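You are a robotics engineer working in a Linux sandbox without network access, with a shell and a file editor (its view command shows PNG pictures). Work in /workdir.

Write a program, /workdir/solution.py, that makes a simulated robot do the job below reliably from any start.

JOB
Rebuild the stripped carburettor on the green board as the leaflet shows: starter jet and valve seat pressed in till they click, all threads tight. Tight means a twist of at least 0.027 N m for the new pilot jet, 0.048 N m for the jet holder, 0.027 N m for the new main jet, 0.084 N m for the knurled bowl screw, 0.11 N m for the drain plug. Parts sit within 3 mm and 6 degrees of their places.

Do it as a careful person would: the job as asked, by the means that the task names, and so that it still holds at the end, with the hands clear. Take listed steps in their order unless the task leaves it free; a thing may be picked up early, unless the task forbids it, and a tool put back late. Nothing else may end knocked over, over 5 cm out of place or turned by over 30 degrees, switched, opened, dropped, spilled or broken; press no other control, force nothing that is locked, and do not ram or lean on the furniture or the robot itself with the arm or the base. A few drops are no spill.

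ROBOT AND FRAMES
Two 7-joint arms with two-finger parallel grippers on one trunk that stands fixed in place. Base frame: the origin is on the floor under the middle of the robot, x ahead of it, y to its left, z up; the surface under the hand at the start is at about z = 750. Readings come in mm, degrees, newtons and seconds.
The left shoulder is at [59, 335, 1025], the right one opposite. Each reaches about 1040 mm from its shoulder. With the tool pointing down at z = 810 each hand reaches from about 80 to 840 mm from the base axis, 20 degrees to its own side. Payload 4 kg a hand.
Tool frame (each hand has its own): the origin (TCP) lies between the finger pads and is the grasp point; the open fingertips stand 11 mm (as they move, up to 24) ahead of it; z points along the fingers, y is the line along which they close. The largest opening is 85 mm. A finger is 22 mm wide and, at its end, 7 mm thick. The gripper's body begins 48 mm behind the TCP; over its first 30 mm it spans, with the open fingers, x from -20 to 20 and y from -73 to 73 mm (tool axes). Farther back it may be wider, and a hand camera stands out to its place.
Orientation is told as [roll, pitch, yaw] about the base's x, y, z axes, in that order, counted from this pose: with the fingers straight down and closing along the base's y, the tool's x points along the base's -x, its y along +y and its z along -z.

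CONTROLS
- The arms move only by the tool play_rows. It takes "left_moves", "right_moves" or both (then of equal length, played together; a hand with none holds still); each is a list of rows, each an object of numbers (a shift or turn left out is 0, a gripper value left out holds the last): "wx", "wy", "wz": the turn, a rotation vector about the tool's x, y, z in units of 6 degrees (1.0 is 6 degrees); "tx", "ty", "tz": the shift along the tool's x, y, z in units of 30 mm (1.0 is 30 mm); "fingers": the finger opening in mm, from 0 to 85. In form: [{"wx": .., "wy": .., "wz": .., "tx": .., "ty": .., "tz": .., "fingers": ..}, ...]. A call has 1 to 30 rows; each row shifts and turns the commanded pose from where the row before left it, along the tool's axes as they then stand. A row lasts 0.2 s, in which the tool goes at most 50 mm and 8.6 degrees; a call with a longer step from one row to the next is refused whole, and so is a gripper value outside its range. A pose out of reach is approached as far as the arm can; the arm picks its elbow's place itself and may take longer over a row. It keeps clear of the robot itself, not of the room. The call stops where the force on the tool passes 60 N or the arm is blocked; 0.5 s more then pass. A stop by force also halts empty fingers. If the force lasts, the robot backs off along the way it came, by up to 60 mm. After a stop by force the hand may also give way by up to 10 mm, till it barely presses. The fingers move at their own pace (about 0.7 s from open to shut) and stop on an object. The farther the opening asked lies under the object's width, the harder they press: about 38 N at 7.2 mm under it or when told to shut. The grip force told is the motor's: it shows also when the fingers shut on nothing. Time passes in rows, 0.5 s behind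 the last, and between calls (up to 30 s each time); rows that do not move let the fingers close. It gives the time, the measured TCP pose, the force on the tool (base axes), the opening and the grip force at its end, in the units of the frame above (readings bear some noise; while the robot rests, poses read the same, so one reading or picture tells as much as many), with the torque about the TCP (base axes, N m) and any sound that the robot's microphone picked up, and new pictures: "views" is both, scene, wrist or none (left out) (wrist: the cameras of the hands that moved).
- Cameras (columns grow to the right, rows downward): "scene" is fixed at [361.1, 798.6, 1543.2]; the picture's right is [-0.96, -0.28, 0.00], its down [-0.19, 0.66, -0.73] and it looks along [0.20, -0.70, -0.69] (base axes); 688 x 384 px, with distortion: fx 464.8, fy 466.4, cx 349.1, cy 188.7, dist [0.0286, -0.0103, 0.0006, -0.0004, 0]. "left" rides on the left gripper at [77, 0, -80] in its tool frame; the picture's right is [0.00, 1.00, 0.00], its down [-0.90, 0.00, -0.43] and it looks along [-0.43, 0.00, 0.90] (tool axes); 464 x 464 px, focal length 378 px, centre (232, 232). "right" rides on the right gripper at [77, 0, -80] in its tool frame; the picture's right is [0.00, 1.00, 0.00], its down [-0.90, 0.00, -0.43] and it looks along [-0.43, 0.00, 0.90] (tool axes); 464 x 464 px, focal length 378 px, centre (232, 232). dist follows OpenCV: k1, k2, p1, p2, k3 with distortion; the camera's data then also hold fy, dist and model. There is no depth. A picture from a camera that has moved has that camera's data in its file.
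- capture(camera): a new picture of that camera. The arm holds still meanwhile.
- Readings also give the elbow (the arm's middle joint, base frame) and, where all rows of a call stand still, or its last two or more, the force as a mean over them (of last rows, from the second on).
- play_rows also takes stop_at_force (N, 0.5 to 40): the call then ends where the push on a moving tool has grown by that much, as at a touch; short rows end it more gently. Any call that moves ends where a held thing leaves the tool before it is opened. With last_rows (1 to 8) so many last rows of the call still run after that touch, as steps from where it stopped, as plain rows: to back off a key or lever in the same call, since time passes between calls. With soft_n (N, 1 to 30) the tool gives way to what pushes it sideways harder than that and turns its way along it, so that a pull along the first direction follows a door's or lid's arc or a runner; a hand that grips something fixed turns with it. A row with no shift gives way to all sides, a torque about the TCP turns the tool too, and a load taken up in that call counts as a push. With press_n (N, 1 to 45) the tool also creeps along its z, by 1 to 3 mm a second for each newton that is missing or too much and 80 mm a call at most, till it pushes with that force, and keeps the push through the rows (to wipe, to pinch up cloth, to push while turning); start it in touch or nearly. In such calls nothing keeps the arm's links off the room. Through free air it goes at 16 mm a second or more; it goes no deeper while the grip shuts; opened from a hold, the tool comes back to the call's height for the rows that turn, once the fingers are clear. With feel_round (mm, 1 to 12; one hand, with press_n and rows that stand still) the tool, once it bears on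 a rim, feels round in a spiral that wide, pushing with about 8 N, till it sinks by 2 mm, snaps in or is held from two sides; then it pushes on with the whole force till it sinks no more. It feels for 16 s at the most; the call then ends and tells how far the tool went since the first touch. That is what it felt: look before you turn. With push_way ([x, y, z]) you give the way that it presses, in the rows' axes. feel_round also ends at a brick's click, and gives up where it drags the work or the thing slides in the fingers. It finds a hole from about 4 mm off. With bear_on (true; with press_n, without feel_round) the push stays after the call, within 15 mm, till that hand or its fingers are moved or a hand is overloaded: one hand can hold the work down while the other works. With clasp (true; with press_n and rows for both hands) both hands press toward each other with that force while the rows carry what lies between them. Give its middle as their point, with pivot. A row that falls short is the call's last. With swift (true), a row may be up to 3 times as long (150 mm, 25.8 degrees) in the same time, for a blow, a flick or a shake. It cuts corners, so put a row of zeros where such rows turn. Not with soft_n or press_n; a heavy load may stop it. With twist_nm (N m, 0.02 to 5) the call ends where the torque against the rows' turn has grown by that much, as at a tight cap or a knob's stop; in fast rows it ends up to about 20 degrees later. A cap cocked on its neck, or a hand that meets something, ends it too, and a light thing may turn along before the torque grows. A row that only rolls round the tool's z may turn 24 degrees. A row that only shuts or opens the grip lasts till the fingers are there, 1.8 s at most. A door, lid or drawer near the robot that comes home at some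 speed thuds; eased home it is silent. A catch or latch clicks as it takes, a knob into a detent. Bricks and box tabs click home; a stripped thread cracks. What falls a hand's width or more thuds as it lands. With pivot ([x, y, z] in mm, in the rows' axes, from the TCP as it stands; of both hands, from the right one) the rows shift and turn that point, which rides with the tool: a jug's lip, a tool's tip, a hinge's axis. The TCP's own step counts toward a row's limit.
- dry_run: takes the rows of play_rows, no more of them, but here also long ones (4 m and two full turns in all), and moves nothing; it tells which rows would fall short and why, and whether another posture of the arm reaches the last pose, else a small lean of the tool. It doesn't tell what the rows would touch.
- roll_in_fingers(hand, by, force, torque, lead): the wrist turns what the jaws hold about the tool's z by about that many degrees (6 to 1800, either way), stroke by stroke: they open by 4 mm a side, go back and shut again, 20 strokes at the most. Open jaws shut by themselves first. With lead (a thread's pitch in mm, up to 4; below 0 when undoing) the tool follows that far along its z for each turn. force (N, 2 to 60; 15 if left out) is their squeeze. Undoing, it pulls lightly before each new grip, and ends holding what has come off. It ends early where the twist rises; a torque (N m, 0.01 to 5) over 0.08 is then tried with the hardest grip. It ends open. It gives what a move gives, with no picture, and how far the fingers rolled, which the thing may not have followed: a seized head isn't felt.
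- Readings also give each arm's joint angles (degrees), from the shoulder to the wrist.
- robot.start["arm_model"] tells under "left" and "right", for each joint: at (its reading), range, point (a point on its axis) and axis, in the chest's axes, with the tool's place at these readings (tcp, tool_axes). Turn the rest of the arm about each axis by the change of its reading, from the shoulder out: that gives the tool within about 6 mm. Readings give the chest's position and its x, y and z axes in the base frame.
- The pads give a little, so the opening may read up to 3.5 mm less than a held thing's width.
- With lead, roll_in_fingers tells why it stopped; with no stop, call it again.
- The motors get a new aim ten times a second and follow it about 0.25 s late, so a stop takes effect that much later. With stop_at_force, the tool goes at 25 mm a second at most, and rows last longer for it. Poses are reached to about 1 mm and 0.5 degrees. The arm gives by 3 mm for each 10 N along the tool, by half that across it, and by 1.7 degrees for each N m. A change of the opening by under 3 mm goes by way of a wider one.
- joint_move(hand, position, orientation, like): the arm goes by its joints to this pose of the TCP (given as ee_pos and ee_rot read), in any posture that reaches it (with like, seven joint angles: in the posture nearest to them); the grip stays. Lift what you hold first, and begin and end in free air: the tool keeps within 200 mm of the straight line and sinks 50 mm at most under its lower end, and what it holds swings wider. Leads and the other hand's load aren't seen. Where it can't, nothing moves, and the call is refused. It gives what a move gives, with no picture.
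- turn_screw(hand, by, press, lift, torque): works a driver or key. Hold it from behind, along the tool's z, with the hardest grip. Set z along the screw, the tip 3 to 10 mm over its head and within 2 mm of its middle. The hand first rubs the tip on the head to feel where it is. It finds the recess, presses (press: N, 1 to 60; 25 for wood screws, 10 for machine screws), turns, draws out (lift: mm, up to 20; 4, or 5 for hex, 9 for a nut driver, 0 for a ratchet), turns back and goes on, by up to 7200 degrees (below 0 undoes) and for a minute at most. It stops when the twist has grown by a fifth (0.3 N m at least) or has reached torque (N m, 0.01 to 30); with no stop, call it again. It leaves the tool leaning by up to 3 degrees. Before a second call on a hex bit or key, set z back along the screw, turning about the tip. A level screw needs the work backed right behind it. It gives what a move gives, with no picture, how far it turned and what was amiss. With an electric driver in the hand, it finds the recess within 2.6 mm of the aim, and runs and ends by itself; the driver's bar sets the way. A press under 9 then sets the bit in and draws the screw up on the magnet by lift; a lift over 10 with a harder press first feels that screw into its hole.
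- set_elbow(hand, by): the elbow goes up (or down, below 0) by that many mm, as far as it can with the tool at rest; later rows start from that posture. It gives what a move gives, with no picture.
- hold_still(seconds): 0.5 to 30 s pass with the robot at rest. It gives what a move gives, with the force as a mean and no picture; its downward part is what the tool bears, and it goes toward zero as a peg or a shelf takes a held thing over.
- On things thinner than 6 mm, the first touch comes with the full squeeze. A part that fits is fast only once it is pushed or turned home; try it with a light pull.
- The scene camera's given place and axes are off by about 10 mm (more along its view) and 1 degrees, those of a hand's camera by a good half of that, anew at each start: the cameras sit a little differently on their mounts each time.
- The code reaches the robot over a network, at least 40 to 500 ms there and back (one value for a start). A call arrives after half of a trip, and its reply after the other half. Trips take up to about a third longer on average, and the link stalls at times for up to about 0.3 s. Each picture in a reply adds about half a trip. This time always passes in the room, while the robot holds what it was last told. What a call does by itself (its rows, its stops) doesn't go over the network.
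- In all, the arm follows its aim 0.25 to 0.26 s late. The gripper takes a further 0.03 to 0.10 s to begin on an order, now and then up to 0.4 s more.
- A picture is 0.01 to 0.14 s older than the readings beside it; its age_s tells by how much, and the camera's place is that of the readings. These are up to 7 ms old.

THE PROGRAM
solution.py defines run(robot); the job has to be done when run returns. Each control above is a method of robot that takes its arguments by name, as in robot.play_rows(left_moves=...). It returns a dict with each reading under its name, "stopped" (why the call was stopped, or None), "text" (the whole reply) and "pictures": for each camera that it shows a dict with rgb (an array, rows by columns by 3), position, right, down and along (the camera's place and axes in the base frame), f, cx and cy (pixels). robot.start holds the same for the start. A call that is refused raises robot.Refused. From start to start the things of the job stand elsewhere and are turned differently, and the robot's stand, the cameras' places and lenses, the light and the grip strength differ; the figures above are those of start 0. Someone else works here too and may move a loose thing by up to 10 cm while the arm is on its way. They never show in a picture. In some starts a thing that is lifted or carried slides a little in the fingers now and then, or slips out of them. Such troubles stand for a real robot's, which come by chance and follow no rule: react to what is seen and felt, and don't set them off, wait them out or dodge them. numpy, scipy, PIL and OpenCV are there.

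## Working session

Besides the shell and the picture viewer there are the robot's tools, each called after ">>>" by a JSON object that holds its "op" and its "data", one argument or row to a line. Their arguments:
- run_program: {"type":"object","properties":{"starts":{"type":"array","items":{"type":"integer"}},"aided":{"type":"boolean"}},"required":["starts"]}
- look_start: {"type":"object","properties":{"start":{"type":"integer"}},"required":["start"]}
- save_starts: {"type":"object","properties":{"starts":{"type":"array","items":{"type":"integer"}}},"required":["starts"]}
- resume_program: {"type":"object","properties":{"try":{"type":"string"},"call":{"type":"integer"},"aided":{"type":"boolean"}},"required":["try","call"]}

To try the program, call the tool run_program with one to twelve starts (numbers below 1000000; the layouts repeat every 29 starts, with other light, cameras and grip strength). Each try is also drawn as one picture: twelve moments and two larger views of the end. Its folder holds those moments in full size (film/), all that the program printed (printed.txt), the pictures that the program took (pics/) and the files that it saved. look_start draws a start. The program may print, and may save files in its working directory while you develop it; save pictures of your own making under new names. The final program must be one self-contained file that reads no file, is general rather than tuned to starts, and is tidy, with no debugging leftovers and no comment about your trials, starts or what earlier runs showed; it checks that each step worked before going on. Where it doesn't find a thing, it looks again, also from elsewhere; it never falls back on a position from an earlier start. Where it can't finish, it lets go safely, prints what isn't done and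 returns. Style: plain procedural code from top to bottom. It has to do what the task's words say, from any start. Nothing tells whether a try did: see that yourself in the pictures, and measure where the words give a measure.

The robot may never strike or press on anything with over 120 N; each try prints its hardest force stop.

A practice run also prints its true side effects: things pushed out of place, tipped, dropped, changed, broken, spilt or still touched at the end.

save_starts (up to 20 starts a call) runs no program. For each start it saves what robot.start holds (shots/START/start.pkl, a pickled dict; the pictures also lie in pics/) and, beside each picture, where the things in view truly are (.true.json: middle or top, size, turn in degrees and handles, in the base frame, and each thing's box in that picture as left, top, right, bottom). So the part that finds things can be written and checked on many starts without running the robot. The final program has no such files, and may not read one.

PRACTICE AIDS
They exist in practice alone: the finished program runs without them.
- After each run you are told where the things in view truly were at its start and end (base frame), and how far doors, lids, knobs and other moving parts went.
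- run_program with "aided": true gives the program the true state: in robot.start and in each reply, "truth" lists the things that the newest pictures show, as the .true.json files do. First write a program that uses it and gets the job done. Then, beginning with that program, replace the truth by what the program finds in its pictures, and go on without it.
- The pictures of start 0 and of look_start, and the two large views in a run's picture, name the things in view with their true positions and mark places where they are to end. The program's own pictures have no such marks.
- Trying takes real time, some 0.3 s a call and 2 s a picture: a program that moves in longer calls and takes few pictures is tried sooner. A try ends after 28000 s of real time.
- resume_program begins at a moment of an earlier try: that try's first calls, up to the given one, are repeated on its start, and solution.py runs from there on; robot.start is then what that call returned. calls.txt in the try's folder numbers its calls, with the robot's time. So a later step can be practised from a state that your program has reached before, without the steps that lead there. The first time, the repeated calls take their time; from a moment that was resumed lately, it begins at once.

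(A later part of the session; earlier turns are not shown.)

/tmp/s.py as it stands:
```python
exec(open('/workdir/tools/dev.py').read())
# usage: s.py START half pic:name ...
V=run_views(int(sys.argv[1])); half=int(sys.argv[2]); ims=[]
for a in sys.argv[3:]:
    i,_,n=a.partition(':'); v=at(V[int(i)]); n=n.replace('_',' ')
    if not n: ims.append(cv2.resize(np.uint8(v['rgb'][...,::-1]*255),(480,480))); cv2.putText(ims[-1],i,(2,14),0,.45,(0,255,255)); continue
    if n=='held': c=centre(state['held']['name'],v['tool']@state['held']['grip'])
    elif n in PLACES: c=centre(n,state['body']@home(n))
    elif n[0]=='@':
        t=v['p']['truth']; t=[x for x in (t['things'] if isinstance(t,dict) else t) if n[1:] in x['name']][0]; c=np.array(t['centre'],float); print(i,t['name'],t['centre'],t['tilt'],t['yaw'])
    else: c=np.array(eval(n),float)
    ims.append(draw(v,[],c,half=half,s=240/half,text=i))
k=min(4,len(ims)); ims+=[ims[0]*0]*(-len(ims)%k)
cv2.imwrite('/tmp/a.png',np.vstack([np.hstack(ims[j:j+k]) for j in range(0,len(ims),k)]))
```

>>> {"op": "run_program", "data": {
  "starts": [435,436,437,438,439,440,441,442,443,444]
}}

```text
start 435: the program ran to its end; ended at 1426 s after 799 calls; force stops 0; side effects: none; picture: runs/033_start435/film.png
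truly, at the start (base frame, mm): stripped carburettor body middle [508.0, -23.0, 830.0], turned 150.0 degrees; twin float middle [610.0, 263.0, 769.0], turned 177.0 degrees; jet baffle middle [626.0, -50.0, 768.0], turned -175.0 degrees; bowl gasket middle [655.0, -180.0, 772.0], turned -90.0 degrees; washed float bowl middle [484.0, -199.0, 786.0], turned 60.0 degrees; copper washer middle [605.0, -262.0, 772.0], turned -90.0 degrees; intake collar middle [521.0, -285.0, 787.0], turned 180.0 degrees; new pilot jet middle [648.0, 173.0, 769.0], turned 62.0 degrees; starter jet middle [488.0, 129.0, 772.0], turned 110.0 degrees; float valve seat middle [635.0, 47.0, 769.0], turned 62.0 degrees; jet holder middle [643.0, -18.0, 771.0], turned -62.0 degrees; new main jet middle [677.0, 255.0, 768.0], turned 114.0 degrees; drain plug middle [583.0, -335.0, 771.0], turned -56.0 degrees; knurled bowl screw middle [675.0, -262.0, 793.0], turned -90.0 degrees; knurled bowl screw middle [675.0, -307.0, 793.0], turned -90.0 degrees; green job board middle [590.0, -40.0, 780.0], turned -90.0 degrees
truly, at the end (base frame, mm): stripped carburettor body middle [508.0, -23.0, 830.0], turned 150.0 degrees; twin float middle [513.0, -25.0, 883.0], turned 150.0 degrees; jet baffle middle [507.0, -22.0, 888.0], turned 110.0 degrees; bowl gasket middle [512.0, -25.0, 867.0], turned 150.0 degrees; washed float bowl middle [511.0, -25.0, 891.0], turned 150.0 degrees; intake collar middle [459.0, 5.0, 839.0], turned -119.0 degrees; new pilot jet middle [492.0, -14.0, 875.0], turned 51.0 degrees; starter jet middle [540.0, -20.0, 878.0], turned 37.0 degrees; float valve seat middle [524.0, -32.0, 878.0], turned 49.0 degrees; jet holder middle [507.0, -22.0, 884.0], turned 75.0 degrees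; new main jet middle [507.0, -22.0, 894.0], turned -119.0 degrees; drain plug middle [511.0, -25.0, 917.0], turned -138.0 degrees; knurled bowl screw middle [471.0, -2.0, 891.0], turned -127.0 degrees; knurled bowl screw middle [551.0, -48.0, 891.0], turned -117.0 degrees
truly, parts that move: fuel tap lever turns from 0 (shut) to 90 (open) degrees: 0 at the start, 0 to 0 on the way, 0 at the end
1426 The carburettor is rebuilt.

start 436: the program ran to its end; ended at 1548 s after 902 calls; force stops 0; side effects: none; picture: runs/033_start436/film.png
truly, at the start (base frame, mm): stripped carburettor body middle [615.0, -44.0, 830.0], turned -90.0 degrees; float needle middle [462.0, -139.0, 758.0], turned 104.0 degrees; twin float middle [485.0, 91.0, 774.0], turned 100.0 degrees; jet baffle middle [621.0, 112.0, 768.0], turned -101.0 degrees; bowl gasket middle [655.0, -180.0, 772.0], turned -90.0 degrees; washed float bowl middle [483.0, -371.0, 779.0], turned -16.0 degrees; copper washer middle [605.0, -262.0, 772.0], turned -90.0 degrees; intake collar middle [521.0, -285.0, 787.0], turned 180.0 degrees; new pilot jet middle [609.0, 73.0, 769.0], turned -84.0 degrees; starter jet middle [488.0, -74.0, 772.0], turned -24.0 degrees; float valve seat middle [458.0, -64.0, 757.0], turned 59.0 degrees; jet holder middle [668.0, 57.0, 771.0], turned 64.0 degrees; new main jet middle [686.0, 111.0, 768.0], turned 84.0 degrees; drain plug middle [662.0, -383.0, 759.0], turned -83.0 degrees; knurled bowl screw middle [675.0, -262.0, 793.0], turned -90.0 degrees; knurled bowl screw middle [675.0, -307.0, 793.0], turned -90.0 degrees
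truly, at the end (base frame, mm): stripped carburettor body middle [615.0, -44.0, 830.0], turned -90.0 degrees; twin float middle [614.0, -39.0, 883.0], turned -90.0 degrees; jet baffle middle [614.0, -45.0, 888.0], turned -131.0 degrees; bowl gasket middle [615.0, -39.0, 867.0], turned 90.0 degrees; washed float bowl middle [615.0, -40.0, 891.0], turned -90.0 degrees; copper washer middle [615.0, -40.0, 915.0], turned -75.0 degrees; intake collar middle [615.0, -100.0, 839.0], turned 177.0 degrees; new pilot jet middle [615.0, -62.0, 875.0], turned -94.0 degrees; starter jet middle [596.0, -18.0, 878.0], turned 28.0 degrees; float valve seat middle [615.0, -25.0, 878.0], turned 153.0 degrees; jet holder middle [615.0, -45.0, 884.0], turned -145.0 degrees; new main jet middle [615.0, -45.0, 894.0], turned -119.0 degrees; drain plug middle [615.0, -40.0, 917.0], turned 27.0 degrees; knurled bowl screw middle [615.0, -86.0, 891.0], turned -142.0 degrees; knurled bowl screw middle [615.0, 6.0, 891.0], turned -126.0 degrees
truly, parts that move: fuel tap lever turns from 0 (shut) to 90 (open) degrees: 0 at the start, 0 to 0 on the way, 0 at the end
1548 The carburettor is rebuilt.

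start 437: the program ran to its end; ended at 1628 s after 794 calls; force stops 0; side effects: none; picture: runs/033_start437/film.png
truly, at the start (base frame, mm): stripped carburettor body middle [686.0, -12.0, 830.0], turned 120.0 degrees; twin float middle [692.0, 232.0, 765.0], turned -90.0 degrees; jet baffle middle [554.0, 243.0, 756.0], turned 95.0 degrees; bowl gasket middle [705.0, -230.0, 772.0], turned -90.0 degrees; washed float bowl middle [606.0, -422.0, 781.0], turned 50.0 degrees; copper washer middle [655.0, -312.0, 772.0], turned -90.0 degrees; intake collar middle [571.0, -335.0, 787.0], turned 180.0 degrees; new pilot jet middle [500.0, 146.0, 757.0], turned 167.0 degrees; starter jet middle [525.0, -216.0, 772.0], turned -5.0 degrees; float valve seat middle [536.0, 60.0, 769.0], turned 48.0 degrees; jet holder middle [580.0, -151.0, 771.0], turned 164.0 degrees; new main jet middle [549.0, -215.0, 768.0], turned -128.0 degrees; drain plug middle [566.0, -102.0, 771.0], turned -174.0 degrees; knurled bowl screw middle [725.0, -312.0, 793.0], turned -90.0 degrees; knurled bowl screw middle [725.0, -357.0, 793.0], turned -90.0 degrees; green job board middle [640.0, -90.0, 780.0], turned -90.0 degrees
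truly, at the end (base frame, mm): stripped carburettor body middle [656.0, -60.0, 830.0], turned 121.0 degrees; twin float middle [659.0, -64.0, 883.0], turned 121.0 degrees; jet baffle middle [656.0, -60.0, 888.0], turned 48.0 degrees; bowl gasket middle [658.0, -64.0, 867.0], turned -59.0 degrees; washed float bowl middle [658.0, -64.0, 891.0], turned 121.0 degrees; intake collar middle [628.0, -12.0, 839.0], turned -149.0 degrees; new pilot jet middle [647.0, -45.0, 875.0], turned 111.0 degrees; starter jet middle [686.0, -73.0, 878.0], turned -108.0 degrees; jet holder middle [656.0, -59.0, 884.0], turned 2.0 degrees; new main jet middle [656.0, -59.0, 894.0], turned 59.0 degrees; drain plug middle [658.0, -64.0, 917.0], turned 150.0 degrees; knurled bowl screw middle [635.0, -24.0, 891.0], turned -128.0 degrees; knurled bowl screw middle [682.0, -103.0, 891.0], turned -111.0 degrees
truly, parts that move: fuel tap lever turns from 0 (shut) to 90 (open) degrees: 0 at the start, 0 to 0 on the way, 0 at the end
1628 The carburettor is rebuilt.

start 438: the program ran to its end; ended at 1725 s after 894 calls; force stops 0; side effects: none; picture: runs/033_start438/film.png
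truly, at the start (base frame, mm): stripped carburettor body middle [665.0, 6.0, 830.0], turned -90.0 degrees; float needle middle [495.0, 49.0, 758.0], turned -44.0 degrees; twin float middle [520.0, 138.0, 774.0], turned 75.0 degrees; jet baffle middle [693.0, 180.0, 768.0], turned 151.0 degrees; bowl gasket middle [705.0, -130.0, 772.0], turned -90.0 degrees; washed float bowl middle [554.0, 3.0, 786.0], turned 94.0 degrees; copper washer middle [655.0, -212.0, 772.0], turned -90.0 degrees; intake collar middle [571.0, -235.0, 787.0], turned 180.0 degrees; new pilot jet middle [606.0, 322.0, 757.0], turned 90.0 degrees; starter jet middle [722.0, 298.0, 772.0], turned 152.0 degrees; float valve seat middle [704.0, 91.0, 769.0], turned 38.0 degrees; jet holder middle [519.0, 293.0, 771.0], turned 98.0 degrees; new main jet middle [545.0, -132.0, 768.0], turned 39.0 degrees; drain plug middle [575.0, -103.0, 771.0], turned 18.0 degrees; knurled bowl screw middle [725.0, -212.0, 793.0], turned -90.0 degrees; knurled bowl screw middle [725.0, -257.0, 793.0], turned -90.0 degrees
truly, at the end (base frame, mm): stripped carburettor body middle [638.0, 6.0, 830.0], turned -90.0 degrees; bowl gasket middle [638.0, 10.0, 867.0], turned -89.0 degrees; washed float bowl middle [638.0, 10.0, 891.0], turned 90.0 degrees; copper washer middle [639.0, 10.0, 915.0], turned -45.0 degrees; intake collar middle [638.0, -50.0, 839.0], turned -180.0 degrees; drain plug middle [638.0, 10.0, 917.0], turned 150.0 degrees; knurled bowl screw middle [638.0, -36.0, 891.0], turned -147.0 degrees; knurled bowl screw middle [638.0, 56.0, 891.0], turned -118.0 degrees
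truly, parts that move: fuel tap lever turns from 0 (shut) to 90 (open) degrees: 0 at the start, 0 to 0 on the way, 0 at the end
1725 The carburettor is rebuilt.

start 439: the program ran to its end; ended at 1504 s after 837 calls; force stops 0; side effects: none; picture: runs/033_start439/film.png
truly, at the start (base frame, mm): stripped carburettor body middle [707.0, 33.0, 830.0], turned -12.0 degrees; float needle middle [708.0, 142.0, 770.0], turned 142.0 degrees; twin float middle [727.0, 301.0, 774.0], turned -98.0 degrees; jet baffle middle [607.0, 305.0, 768.0], turned -138.0 degrees; bowl gasket middle [705.0, -130.0, 772.0], turned -90.0 degrees; washed float bowl middle [552.0, -131.0, 786.0], turned -70.0 degrees; copper washer middle [655.0, -212.0, 772.0], turned -90.0 degrees; intake collar middle [571.0, -235.0, 787.0], turned 180.0 degrees; new pilot jet middle [585.0, 334.0, 757.0], turned 98.0 degrees; starter jet middle [675.0, 323.0, 760.0], turned 5.0 degrees; float valve seat middle [579.0, 10.0, 769.0], turned -64.0 degrees; jet holder middle [576.0, 97.0, 771.0], turned -165.0 degrees; new main jet middle [495.0, 3.0, 756.0], turned 158.0 degrees; drain plug middle [539.0, 21.0, 771.0], turned 89.0 degrees; knurled bowl screw middle [725.0, -212.0, 793.0], turned -90.0 degrees; knurled bowl screw middle [725.0, -257.0, 793.0], turned -90.0 degrees
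truly, at the end (base frame, mm): stripped carburettor body middle [644.0, -2.0, 830.0], turned -72.0 degrees; twin float middle [643.0, 3.0, 883.0], turned -72.0 degrees; jet baffle middle [644.0, -3.0, 888.0], turned -135.0 degrees; bowl gasket middle [643.0, 2.0, 867.0], turned 108.0 degrees; washed float bowl middle [643.0, 2.0, 891.0], turned -72.0 degrees; new pilot jet middle [650.0, -19.0, 875.0], turned 114.0 degrees; starter jet middle [619.0, 17.0, 878.0], turned 145.0 degrees; float valve seat middle [639.0, 16.0, 878.0], turned -62.0 degrees; jet holder middle [645.0, -3.0, 884.0], turned -118.0 degrees; new main jet middle [645.0, -3.0, 894.0], turned 3.0 degrees; drain plug middle [643.0, 2.0, 917.0], turned 91.0 degrees; knurled bowl screw middle [657.0, -42.0, 891.0], turned -135.0 degrees; knurled bowl screw middle [629.0, 46.0, 891.0], turned -111.0 degrees
truly, parts that move: fuel tap lever turns from 0 (shut) to 90 (open) degrees: 0 at the start, 0 to 0 on the way, -0 at the end
1504 The carburettor is rebuilt.

start 440: the program ran to its end; ended at 1746 s after 947 calls; force stops 0; side effects: none; picture: runs/033_start440/film.png
truly, at the start (base frame, mm): stripped carburettor body middle [651.0, 187.0, 830.0], turned 98.0 degrees; float needle middle [459.0, 127.0, 758.0], turned -116.0 degrees; twin float middle [462.0, 403.0, 769.0], turned 103.0 degrees; jet baffle middle [499.0, 205.0, 768.0], turned -65.0 degrees; bowl gasket middle [655.0, -30.0, 772.0], turned -90.0 degrees; washed float bowl middle [558.0, -31.0, 786.0], turned -90.0 degrees; copper washer middle [605.0, -112.0, 772.0], turned -90.0 degrees; intake collar middle [521.0, -135.0, 787.0], turned 180.0 degrees; new pilot jet middle [688.0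, 85.0, 769.0], turned 109.0 degrees; starter jet middle [472.0, -12.0, 772.0], turned -82.0 degrees; float valve seat middle [565.0, 408.0, 769.0], turned 144.0 degrees; jet holder middle [486.0, 264.0, 771.0], turned -26.0 degrees; new main jet middle [561.0, 368.0, 768.0], turned 10.0 degrees; drain plug middle [467.0, -99.0, 771.0], turned -130.0 degrees; knurled bowl screw middle [675.0, -112.0, 793.0], turned -90.0 degrees; knurled bowl screw middle [675.0, -157.0, 793.0], turned -90.0 degrees
truly, at the end (base frame, mm): stripped carburettor body middle [568.0, 107.0, 830.0], turned 158.0 degrees; bowl gasket middle [572.0, 106.0, 867.0], turned 158.0 degrees; washed float bowl middle [572.0, 105.0, 891.0], turned -22.0 degrees; intake collar middle [516.0, 129.0, 839.0], turned -113.0 degrees; drain plug middle [572.0, 105.0, 917.0], turned 156.0 degrees; knurled bowl screw middle [530.0, 123.0, 891.0], turned -138.0 degrees; knurled bowl screw middle [615.0, 88.0, 891.0], turned -136.0 degrees; gas lighter middle [799.0, -668.0, 884.0], turned -86.0 degrees
truly, parts that move: fuel tap lever turns from 0 (shut) to 90 (open) degrees: 0 at the start, 0 to 0 on the way, 0 at the end
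748 Trouble with the float needle: the fingers did not get it.
1746 The carburettor is rebuilt.

start 441: the program ran to its end; ended at 2281 s after 1238 calls; force stops 0; side effects: none; picture: runs/033_start441/film.png
truly, at the start (base frame, mm): stripped carburettor body middle [581.0, 19.0, 830.0], turned -121.0 degrees; float needle middle [565.0, 317.0, 758.0], turned 7.0 degrees; twin float middle [708.0, 197.0, 774.0], turned -70.0 degrees; jet baffle middle [691.0, 137.0, 768.0], turned -16.0 degrees; bowl gasket middle [705.0, -130.0, 772.0], turned -90.0 degrees; washed float bowl middle [558.0, -317.0, 781.0], turned 57.0 degrees; copper washer middle [655.0, -212.0, 772.0], turned -90.0 degrees; intake collar middle [571.0, -235.0, 787.0], turned 180.0 degrees; new pilot jet middle [683.0, -41.0, 769.0], turned -165.0 degrees; starter jet middle [538.0, 265.0, 772.0], turned 159.0 degrees; float valve seat middle [557.0, 216.0, 769.0], turned 142.0 degrees; jet holder middle [717.0, 290.0, 771.0], turned 176.0 degrees; new main jet middle [486.0, -201.0, 756.0], turned -145.0 degrees; drain plug middle [645.0, -351.0, 759.0], turned -120.0 degrees; knurled bowl screw middle [725.0, -212.0, 793.0], turned -90.0 degrees; knurled bowl screw middle [725.0, -257.0, 793.0], turned -90.0 degrees
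truly, at the end (base frame, mm): stripped carburettor body middle [581.0, 19.0, 830.0], turned -121.0 degrees; float needle middle [756.0, 134.0, 764.0], turned -114.0 degrees; twin float middle [708.0, 197.0, 774.0], turned -70.0 degrees; jet baffle middle [691.0, 137.0, 768.0], turned -16.0 degrees; bowl gasket middle [705.0, -130.0, 772.0], turned -90.0 degrees; knurled bowl screw middle [725.0, -212.0, 793.0], turned -90.0 degrees; knurled bowl screw middle [725.0, -257.0, 793.0], turned -90.0 degrees
truly, parts that move: fuel tap lever turns from 0 (shut) to 90 (open) degrees: 0 at the start, 0 to 0 on the way, 0 at the end
879 Trouble with the float needle: it does not go in.
967 The float needle is not home yet.
1150 Trouble with the float needle: the fingers did not get it.
1312 Trouble with the float needle: the fingers did not get it.
1583 Trouble with the float needle: it was not found.
1835 Trouble with the float needle: the fingers did not get it.
2148 Trouble with the float needle: it was not found.
2272 Trouble with the float needle: the fingers did not get it.
2281 Not fitted: float needle, jet baffle, twin float, gasket, float bowl, first screw, second screw, copper washer, drain plug, intake collar.

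start 442: the program ran to its end; ended at 1918 s after 841 calls; force stops 0; side effects: none; picture: runs/033_start442/film.png
truly, at the start (base frame, mm): stripped carburettor body middle [677.0, 62.0, 830.0], turned -88.0 degrees; float needle middle [447.0, 323.0, 758.0], turned 119.0 degrees; twin float middle [511.0, 407.0, 762.0], turned -134.0 degrees; jet baffle middle [480.0, 287.0, 768.0], turned 78.0 degrees; bowl gasket middle [655.0, -80.0, 772.0], turned -90.0 degrees; washed float bowl middle [637.0, 213.0, 786.0], turned -10.0 degrees; copper washer middle [605.0, -162.0, 772.0], turned -90.0 degrees; intake collar middle [521.0, -185.0, 787.0], turned 180.0 degrees; new pilot jet middle [632.0, 370.0, 757.0], turned 3.0 degrees; starter jet middle [534.0, 65.0, 772.0], turned 139.0 degrees; float valve seat middle [476.0, 51.0, 769.0], turned 112.0 degrees; jet holder middle [577.0, 270.0, 771.0], turned 0.0 degrees; new main jet middle [578.0, 335.0, 768.0], turned -179.0 degrees; drain plug middle [469.0, -146.0, 771.0], turned -51.0 degrees; knurled bowl screw middle [675.0, -162.0, 793.0], turned -90.0 degrees; knurled bowl screw middle [675.0, -207.0, 793.0], turned -90.0 degrees
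truly, at the end (base frame, mm): stripped carburettor body middle [610.0, 45.0, 830.0], turned -102.0 degrees; bowl gasket middle [611.0, 49.0, 867.0], turned 78.0 degrees; washed float bowl middle [611.0, 48.0, 891.0], turned -102.0 degrees; copper washer middle [611.0, 48.0, 915.0], turned -42.0 degrees; intake collar middle [598.0, -10.0, 839.0], turned 168.0 degrees; drain plug middle [611.0, 48.0, 917.0], turned -148.0 degrees; knurled bowl screw middle [601.0, 4.0, 891.0], turned -138.0 degrees; knurled bowl screw middle [620.0, 94.0, 891.0], turned -109.0 degrees
truly, parts that move: fuel tap lever turns from 0 (shut) to 90 (open) degrees: 0 at the start, 0 to 0 on the way, -0 at the end
1918 The carburettor is rebuilt.

start 443: the program ran to its end; ended at 1583 s after 811 calls; force stops 0; side effects: none; picture: runs/033_start443/film.png
truly, at the start (base frame, mm): stripped carburettor body middle [665.0, -44.0, 830.0], turned -90.0 degrees; float needle middle [696.0, 98.0, 770.0], turned 61.0 degrees; twin float middle [519.0, 46.0, 774.0], turned 60.0 degrees; jet baffle middle [730.0, 158.0, 768.0], turned 146.0 degrees; bowl gasket middle [705.0, -180.0, 772.0], turned -90.0 degrees; washed float bowl middle [542.0, -210.0, 786.0], turned 166.0 degrees; copper washer middle [655.0, -262.0, 772.0], turned -90.0 degrees; intake collar middle [571.0, -285.0, 787.0], turned 180.0 degrees; new pilot jet middle [490.0, 159.0, 757.0], turned 55.0 degrees; starter jet middle [528.0, -117.0, 772.0], turned 80.0 degrees; float valve seat middle [621.0, 180.0, 769.0], turned -155.0 degrees; jet holder middle [698.0, 129.0, 771.0], turned -52.0 degrees; new main jet middle [517.0, 272.0, 756.0], turned 57.0 degrees; drain plug middle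 [530.0, -361.0, 759.0], turned 166.0 degrees; knurled bowl screw middle [725.0, -262.0, 793.0], turned -90.0 degrees; knurled bowl screw middle [725.0, -307.0, 793.0], turned -90.0 degrees
truly, at the end (base frame, mm): stripped carburettor body middle [627.0, -36.0, 830.0], turned -90.0 degrees; twin float middle [628.0, -31.0, 883.0], turned -90.0 degrees; bowl gasket middle [628.0, -32.0, 867.0], turned -91.0 degrees; washed float bowl middle [628.0, -32.0, 891.0], turned 90.0 degrees; intake collar middle [627.0, -92.0, 839.0], turned 180.0 degrees; drain plug middle [628.0, -32.0, 917.0], turned 28.0 degrees; knurled bowl screw middle [627.0, -78.0, 891.0], turned -138.0 degrees; knurled bowl screw middle [627.0, 14.0, 891.0], turned -111.0 degrees
truly, parts that move: fuel tap lever turns from 0 (shut) to 90 (open) degrees: 0 at the start, 0 to 0 on the way, 0 at the end
1583 The carburettor is rebuilt.

start 444: the program ran to its end; ended at 1557 s after 874 calls; force stops 0; side effects: none; picture: runs/033_start444/film.png
truly, at the start (base frame, mm): stripped carburettor body middle [665.0, -44.0, 830.0], turned -90.0 degrees; float needle middle [503.0, 6.0, 758.0], turned -47.0 degrees; twin float middle [715.0, 88.0, 774.0], turned -177.0 degrees; jet baffle middle [560.0, -65.0, 768.0], turned 135.0 degrees; bowl gasket middle [705.0, -180.0, 772.0], turned -90.0 degrees; washed float bowl middle [583.0, -197.0, 786.0], turned 74.0 degrees; copper washer middle [655.0, -262.0, 772.0], turned -90.0 degrees; intake collar middle [571.0, -285.0, 787.0], turned 180.0 degrees; new pilot jet middle [497.0, 256.0, 754.0], turned 89.0 degrees; starter jet middle [737.0, 282.0, 760.0], turned -135.0 degrees; float valve seat middle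 [596.0, 273.0, 757.0], turned 85.0 degrees; jet holder middle [517.0, -212.0, 771.0], turned -126.0 degrees; new main jet middle [484.0, -153.0, 756.0], turned -52.0 degrees; drain plug middle [687.0, -366.0, 759.0], turned 68.0 degrees; knurled bowl screw middle [725.0, -262.0, 793.0], turned -90.0 degrees; knurled bowl screw middle [725.0, -307.0, 793.0], turned -90.0 degrees
truly, at the end (base frame, mm): stripped carburettor body middle [639.0, -15.0, 830.0], turned -61.0 degrees; twin float middle [636.0, -11.0, 883.0], turned -61.0 degrees; jet baffle middle [639.0, -16.0, 888.0], turned 59.0 degrees; bowl gasket middle [637.0, -11.0, 867.0], turned -61.0 degrees; washed float bowl middle [637.0, -11.0, 891.0], turned 119.0 degrees; intake collar middle [666.0, -64.0, 839.0], turned -151.0 degrees; new pilot jet middle [648.0, -30.0, 875.0], turned 111.0 degrees; starter jet middle [610.0, -1.0, 878.0], turned -45.0 degrees; float valve seat middle [629.0, 2.0, 878.0], turned -52.0 degrees; jet holder middle [639.0, -16.0, 884.0], turned 57.0 degrees; new main jet middle [639.0, -16.0, 894.0], turned 2.0 degrees; drain plug middle [637.0, -11.0, 917.0], turned 148.0 degrees; knurled bowl screw middle [659.0, -51.0, 891.0], turned -128.0 degrees; knurled bowl screw middle [614.0, 29.0, 891.0], turned -116.0 degrees
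truly, parts that move: fuel tap lever turns from 0 (shut) to 90 (open) degrees: 0 at the start, 0 to 0 on the way, 0 at the end
1557 The carburettor is rebuilt.
```

```bash
cd /workdir; W=200 ./lg 441 | sed -n '/TAKE float needle/,$p' | head -130
```

```text
 767.3 TAKE float needle left hover 0.70 cost 10.3 lean 20 u 259 grip [6.1 0. 35.] 
 774.9 grip #57 d [-0.6 0. 0.] tilt 0.0 m 0.54 w 4.9 g 36 None
 784.1 grip #58 d [-0.3 -0.2 0.2] tilt 0.0 m 0.61 0.42 0.41 0.35 w 4.9 g 36 None
 784.1 body #58 d [0.3 -0.1 0.] 0.1 m 0.71 0.71
 790.4 advance True foot [-15.6 0. 17.] F [0.3 0.3 0.5]
 791.2 grip #59 d [0.1 -0.3 0.] tilt 0.0 m 0.63 0.56 0.37 0.46 w 4.9 g 36 None
 791.2 body #59 d [-0. 0.2 0.] 0.1 m 0.70 0.69
 795.4 advance False foot [-15.8 0.6 17.5] F [-0.7 1.2 2.8]
 796.3 grip #60 d [-0.1 -0.3 0.] tilt 0.0 m 0.63 0.39 0.39 0.44 w 4.9 g 36 None
 796.3 body #60 d [-0.1 -0.3 0.1] -0.0 m 0.70 0.70
 800.5 advance False foot [-15.3 0.4 16.8] F [2. 0.4 3.9]
 801.4 grip #61 d [0.4 0.1 -0.] tilt 0.0 m 0.57 0.44 0.30 0.28 w 4.9 g 36 None
 801.4 body #61 d [0.2 0.1 -0.1] 0.0 m 0.69 0.69
 807.5 advance True foot [-15.3 0.2 17.2] F [0. -0.2 0.3]
 808.4 grip #62 d [0.4 -0.4 -0.1] tilt 0.0 m 0.65 0.61 0.37 0.40 w 4.9 g 36 None
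 808.4 body #62 d [0. 0.2 0.] -0.0 m 0.70 0.70
 814.4 advance True foot [-14.9 0.2 17.] F [-0.1 0.6 0.2]
 815.2 grip #63 d [0.3 -0.2 -0.1] tilt 0.0 m 0.61 0.59 0.43 0.42 w 4.9 g 36 None
 815.2 body #63 d [-0.2 -0.2 -0.] -0.1 m 0.69 0.70
 822.9 advance False foot [-14.4 0.8 17.5] F [-1.4 1.6 3.9]
 823.7 grip #64 d [-0.3 -0. 0.2] tilt 0.0 m 0.61 0.50 0.48 0.39 w 4.9 g 36 None
 823.7 body #64 d [-0.1 0. -0.] 0.0 m 0.70 0.70
 829.9 advance True foot [-16.2 -0.1 17.1] F [0.1 -0.2 0.8]
 830.8 grip #65 d [-0.3 -0.2 0.1] tilt 0.0 m 0.63 0.61 0.36 0.45 w 4.9 g 36 None
 830.8 body #65 d [0.2 0.1 -0.] 0.0 m 0.70 0.70
 836.9 advance True foot [-15.7 -0.2 16.8] F [0.4 -0.6 0.1]
 838.5 HEARD pop
 838.5 grip #66 d [0.3 -0.1 -0.] tilt 0.0 m 0.61 0.56 0.53 0.46 w 4.9 g 36 None
 838.5 body #66 d [-0.1 -0.5 -0.] 0.2 m 0.70 0.70
 845.3 advance False foot [-15. 0.3 16.9] F [-1.6 -0.2 4.6]
 846.2 grip #67 d [-0.1 -0.2 0.1] tilt 0.0 m 0.54 0.44 0.34 0.30 w 4.9 g 36 None
 846.2 body #67 d [-0.2 0.4 -0.] -0.1 m 0.68 0.68
 851.3 HEARD snap
 851.3 advance True foot [-14.2 -0.4 17.9] F [0.8 0. 0.6]
 852.1 grip #68 d [-0.2 0.1 0.1] tilt 0.0 m 0.61 0.46 0.39 0.36 w 4.9 g 35 None
 852.1 body #68 d [0.1 -0.3 0.] 0.1 m 0.70 0.69
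 858.0 advance True foot [-14.8 1.5 18.5] F [0.5 0.2 -0.7]
 858.8 grip #69 d [0.1 0.1 0.] tilt 0.0 m 0.55 0.55 0.39 0.40 w 4.9 g 36 None
 858.8 body #69 d [0.2 -0. 0.] -0.0 m 0.68 0.67
 864.8 advance True foot [-16.4 1.2 18.3] F [-0.6 0.6 0.1]
 865.7 grip #70 d [0.5 0. -0.1] tilt 0.0 m 0.60 0.55 0.54 0.43 w 4.9 g 35 None
 865.7 body #70 d [0. 0.1 0.1] -0.0 m 0.70 0.70
 871.7 advance True foot [-15.6 0.4 17.2] F [-0.7 0.4 0.9]
 872.6 grip #71 d [0. -0.2 0.] tilt 0.0 m 0.61 0.62 0.50 0.47 w 4.9 g 36 None
 872.6 body #71 d [-0.1 0.3 0.1] -0.0 m 0.70 0.70
 878.4 advance False foot [-15.5 -0.8 17.1] F [-0.3 0.7 4.5]
 879.3 HEARD pop
 879.3 PRINT Trouble with the float needle: it does not go in.
 896.2 advance True foot [563.9 316.6 749.8] F [-0.4 0.1 0.6]
 896.2 release foot [-242.4 -168.2 -116.] [-0.4 0.1 0.6]
 904.8 body #73 d [-0.2 -0.1 -0.3] 0.1 m 0.72 0.72
 910.6 inspect #75 float needle -> float needle 0.56 [563.8 316.9 757.8] | true None
 917.3 TAKE float needle left hover 0.69 cost 10.5 lean 20 u 259 grip [6.1 0. 35.] 
 923.0 grip #77 d [-0.7 -0. -0.2] tilt 0.0 m 0.57 w 4.3 g 35 None
 933.5 grip #78 d [-0.1 0.1 0.2] tilt 0.0 m 0.60 0.48 0.30 0.19 w 4.3 g 35 None
 933.5 body #78 d [0.1 -0.3 0.1] -0.1 m 0.69 0.69
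 939.3 HEARD snap
 939.3 advance False foot [-15.6 0.5 16.7] F [-1.1 0.7 2.9]
 940.2 grip #79 d [0.1 0.1 0.2] tilt 0.0 m 0.61 0.52 0.35 0.30 w 4.3 g 36 None
 940.2 body #79 d [-0.1 0.1 0.] -0.0 m 0.68 0.68
 946.1 advance False foot [-15.2 0.1 16.5] F [-0.9 -0.1 3.]
 947.0 grip #80 d [-0.1 0. 0.2] tilt 0.0 m 0.55 0.47 0.37 0.25 w 4.3 g 35 None
 947.0 body #80 d [0.1 0.2 0.1] -0.0 m 0.69 0.69
 952.9 advance False foot [-15.3 -0. 16.4] F [1.6 1.2 2.6]
 953.9 grip #81 d [-0.1 0. 0.3] tilt 0.0 m 0.55 0.50 0.36 0.24 w 4.3 g 35 None
 953.9 body #81 d [0.3 0.3 -0.] 0.1 m 0.70 0.70
 959.9 advance False foot [-15.2 -0.3 16.] F [1.5 1.3 2.6]
 959.9 release foot [-15.2 -0.3 16.] [1.5 1.3 2.6]
 963.6 HEARD thud
 966.6 body #83 d [-0.2 -0.4 -0.4] 0.1 m 0.65 0.65
 966.6 seen #83 float needle merit 0.20 miss [-0.1 -0. 1.4] tilt 0.2 yaw -1 None
 966.6 PRINT The float needle is not home yet.
 978.6 inspect #85 float needle -> | true None
1009.5 survey (240, ([590.9, 35.5, 877.])) 6
1009.5 search #91 (0,) 
1009.5 search #91 (10,) 
1042.6 body #93 d [0. -0.1 -0.2] 0.1 m 0.68 0.69
1042.6 search #93 (103.2,) float needle 0.26 [590.2 -22.7 873.2]
1051.3 inspect #95 float needle -> | true None
1094.2 survey (300,) 16
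1094.2 search #111 (0,) float needle 0.42 [756.8 138.4 764.2] T91
1119.8 inspect #113 float needle -> float needle 0.34 [757.1 137.4 764.4] T90; float needle 0.32 [758.8 135. 770.] | true None
1142.3 TAKE float needle left hover 0.50 cost 9.0 lean 20 u 164 grip [8.5 0. 29.9] -> relay [542.9 -110.3 765.5]
1149.8 PRINT Trouble with the float needle: the fingers did not get it.
1159.6 body #116 d [-0.1 -0.1 -0.] -0.0 m 0.70 0.70
1170.8 inspect #118 float needle -> | true None
1182.7 inspect #120 float needle -> | true None
1196.7 inspect #122 float needle -> | true None
1204.5 inspect #124 float needle -> | true None
1253.4 survey (300,) 16
1253.4 search #140 (0,) float needle 0.38 [756. 136.4 764.3] T91
1272.2 inspect #142 float needle -> float needle 0.35 [756.8 135.3 764.4] T90 | true None
1278.6 inspect #144 float needle -> | true None
1304.1 TAKE float needle left hover 0.54 cost 9.3 lean 20 u 163 grip [8.5 0. 29.9] -> relay [542.9 -110.3 765.5]
1312.5 PRINT Trouble with the float needle: the fingers did not get it.
1322.3 body #147 d [0.2 0.1 0.1] -0.0 m 0.70 0.70
1333.4 inspect #149 float needle -> | true None
1341.1 inspect #151 float needle -> | true None
1347.8 inspect #153 float needle -> | true None
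1396.1 survey (300,) 16
1396.1 search #169 (0,) float needle 0.35 [783.4 -45.4 752.6] T89
1419.2 inspect #171 float needle -> | true None
1434.3 inspect #173 float needle -> | true None
1445.8 inspect #175 float needle -> | true None
1452.4 inspect #177 float needle -> | true None
1452.4 search #177 (0,) 
1452.4 search #177 (0,) 
1508.2 survey (200,) 20
1508.2 search #197 (0,) float needle 0.31 [787.2 -28.7 752.3] T91
1508.2 search #197 (10,) float needle 0.31 [787.2 -28.7 752.3] T91
1547.2 inspect #199 float needle -> | true None
1560.1 inspect #201 float needle -> | true None
1565.6 inspect #203 float needle -> | true None
1577.5 inspect #205 float needle -> | true None
1582.6 inspect #207 float needle -> | true None
1582.6 search #207 (0,) 
1582.6 search #207 (0,) 
1582.6 PRINT Trouble with the float needle: it was not found.
1596.0 body #209 d [-0.2 -0.2 0.5] -0.0 m 0.61 0.61
1643.6 survey (300,) 16
1643.6 search #225 (0,) float needle 0.32 [771.1 360.5 758.]
1660.8 inspect #227 float needle -> | true None
1673.4 inspect #229 float needle -> | true None
1679.0 inspect #231 float needle -> | true None
1690.7 inspect #233 float needle -> | true None
1690.7 search #233 (0,) 
1690.7 search #233 (0,) 
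1754.5 survey (200,) 20
1754.5 search #253 (0,) float needle 0.31 [766.5 303.6 758.]
1754.5 search #253 (10,) float needle 0.33 [788.8 -46.1 752.6] T89
```

View /workdir/runs/033_start435/film.png

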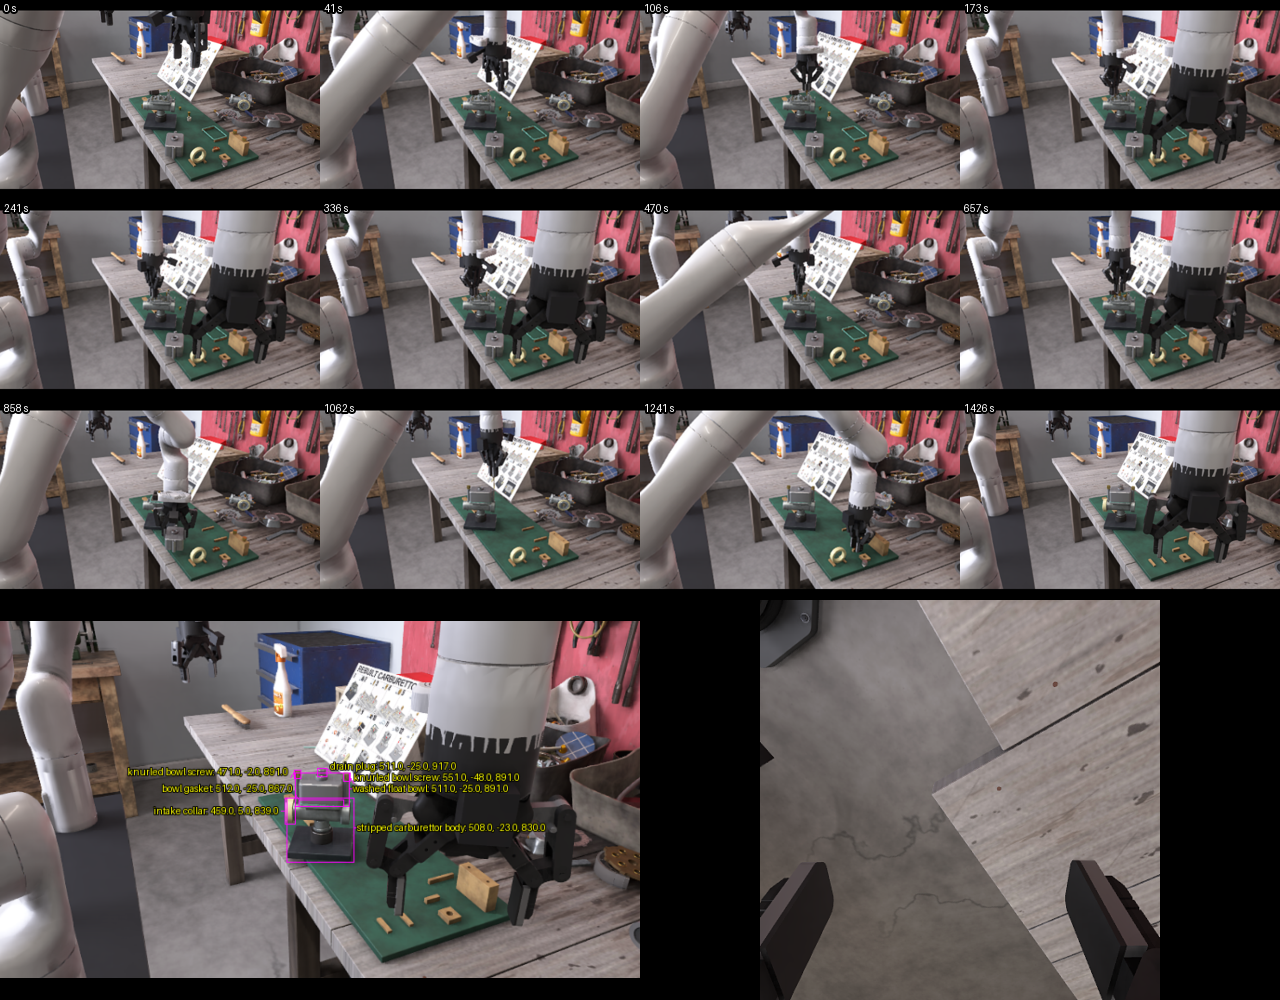

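```bash
cd /workdir; export OMP_NUM_THREADS=1 OPENBLAS_NUM_THREADS=1; python3 /tmp/s.py 441 70 58:held 66:held 78:held 81:held 82:float_needle 83:float_needle 114:[756,135,764] 145:[756,135,764] 2>&1 | tail -3; awk '$2>952 && $2<968' runs/033_start441/joints.txt | cut -c1-200; grep -n "" runs/033_start441/calls.txt | awk -F' ' '{print}' | grep -E " 9(59|6[0-6])\.[0-9]" | cut -c1-200; W=200 ./lg 441 | grep -E "TAKE|search #18|carr"
```

```text
left 952.9 [587.4, 29.4, 917.1] [-0.2, -20.1, 59.2] [35.2, 48.9, -10.0, 59.3, 27.9, 77.7, 71.4] 4.3 [1.6, 1.2, 2.6] [0.03, -0.08, -0.03]
left 953.9 [587.6, 29.2, 923.6] [0.3, -20.1, 58.5] [35.2, 48.8, -10.1, 58.2, 27.8, 79.1, 72.6] 4.3 [-0.4, 1.1, -0.9] [-0.03, 0.0, 0.01]
left 955.1 [588.0, 27.9, 922.6] [0.2, -20.0, 59.3] [35.3, 49.1, -10.0, 57.7, 27.6, 79.4, 72.0] 4.3 [0.5, 0.0, -0.1] [0.0, -0.02, -0.01]
left 956.0 [587.4, 29.0, 923.0] [-0.6, -20.1, 59.5] [35.2, 48.4, -9.9, 59.2, 27.9, 78.1, 71.3] 4.3 [0.1, 0.9, -0.2] [0.0, 0.01, 0.01]
left 957.0 [586.4, 28.5, 922.6] [0.2, -20.0, 58.7] [35.2, 48.8, -10.2, 58.5, 27.8, 78.9, 72.2] 4.3 [-0.8, -0.1, -1.2] [0.0, 0.0, -0.02]
left 957.8 [587.8, 27.9, 923.5] [0.2, -20.0, 58.7] [35.2, 49.0, -10.1, 58.0, 27.8, 79.2, 72.4] 4.3 [0.4, -1.0, -0.2] [0.02, -0.02, 0.0]
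left 959.9 [587.2, 29.0, 916.7] [0.1, -20.1, 58.7] [35.2, 49.1, -10.0, 59.1, 28.0, 78.0, 71.8] 4.3 [1.5, 1.3, 2.6] [0.0, -0.04, 0.0]
left 961.0 [587.2, 28.9, 916.9] [-0.2, -19.9, 58.9] [35.1, 48.8, -10.1, 59.5, 27.9, 77.6, 71.7] 4.3 [1.8, 2.5, 2.9] [0.09, -0.05, -0.01]
left 962.0 [586.0, 26.5, 941.5] [-0.2, -19.8, 58.9] [35.3, 47.8, -10.4, 57.0, 27.5, 80.9, 72.9] 4.3 [-0.6, 0.3, 0.9] [-0.02, 0.0, 0.01]
left 963.6 [595.5, 43.5, 959.5] [0.2, 0.0, 60.8] [20.4, 46.6, -18.7, 53.9, 13.6, 81.5, 83.6] 84.8 [0.7, 1.1, -0.2] [-0.03, -0.01, -0.03]
left 966.6 [585.7, 37.8, 961.1] [-0.1, -0.1, 140.7] [28.3, 44.1, -1.6, 56.2, 1.2, 79.7, 9.6] 84.8 [-0.9, -0.8, -0.2] [0.02, 0.01, -0.03]
559:559 959.9 s play_rows
560:560 961.0 s play_rows
561:561 962.0 s play_rows
562:562 963.6 s play_rows
563:563 963.8 s capture
564:564 966.6 s play_rows
565:565 966.8 s capture
 50.9 search #18 () jet baffle 0.80 [691.4 137. 768.]; valve seat 0.69 [556.9 215.5 768.7]; main jet 0.66 [485.7 -201.2 756.]; pilot jet 0.64 [683.5 -41. 770.]; jet holder 0.62 [716.9 289.7 77
 94.0 TAKE starter jet left hover 0.71 cost 2.5 lean 0 u 173 grip [6. 0. 36.4] 
 147.8 TAKE pilot jet right hover 0.71 cost 2.3 lean 0 u 185 grip [6. 0. 32.9] 
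 423.7 TAKE valve seat left hover 0.76 cost 6.1 lean 0 u 194 grip [6. 0. 33.9] 
 472.4 TAKE jet holder left hover 0.70 cost 1.9 lean 0 u 118 grip [0. 0. 38.4] 
 619.7 TAKE main jet right hover 0.70 cost 2.3 lean 0 u 197 grip [0. 0. 30.7] 
 767.3 TAKE float needle left hover 0.70 cost 10.3 lean 20 u 259 grip [6.1 0. 35.] 
 917.3 TAKE float needle left hover 0.69 cost 10.5 lean 20 u 259 grip [6.1 0. 35.] 
1142.3 TAKE float needle left hover 0.50 cost 9.0 lean 20 u 164 grip [8.5 0. 29.9] -> relay [542.9 -110.3 765.5]
1304.1 TAKE float needle left hover 0.54 cost 9.3 lean 20 u 163 grip [8.5 0. 29.9] -> relay [542.9 -110.3 765.5]
1828.5 TAKE float needle left hover 0.30 cost 7.6 lean 10 u 165 grip [0.6 0. 33.6] 
2266.3 TAKE float needle left hover 0.36 cost 7.5 lean 10 u 165 grip [0.6 0. 33.6] 
```

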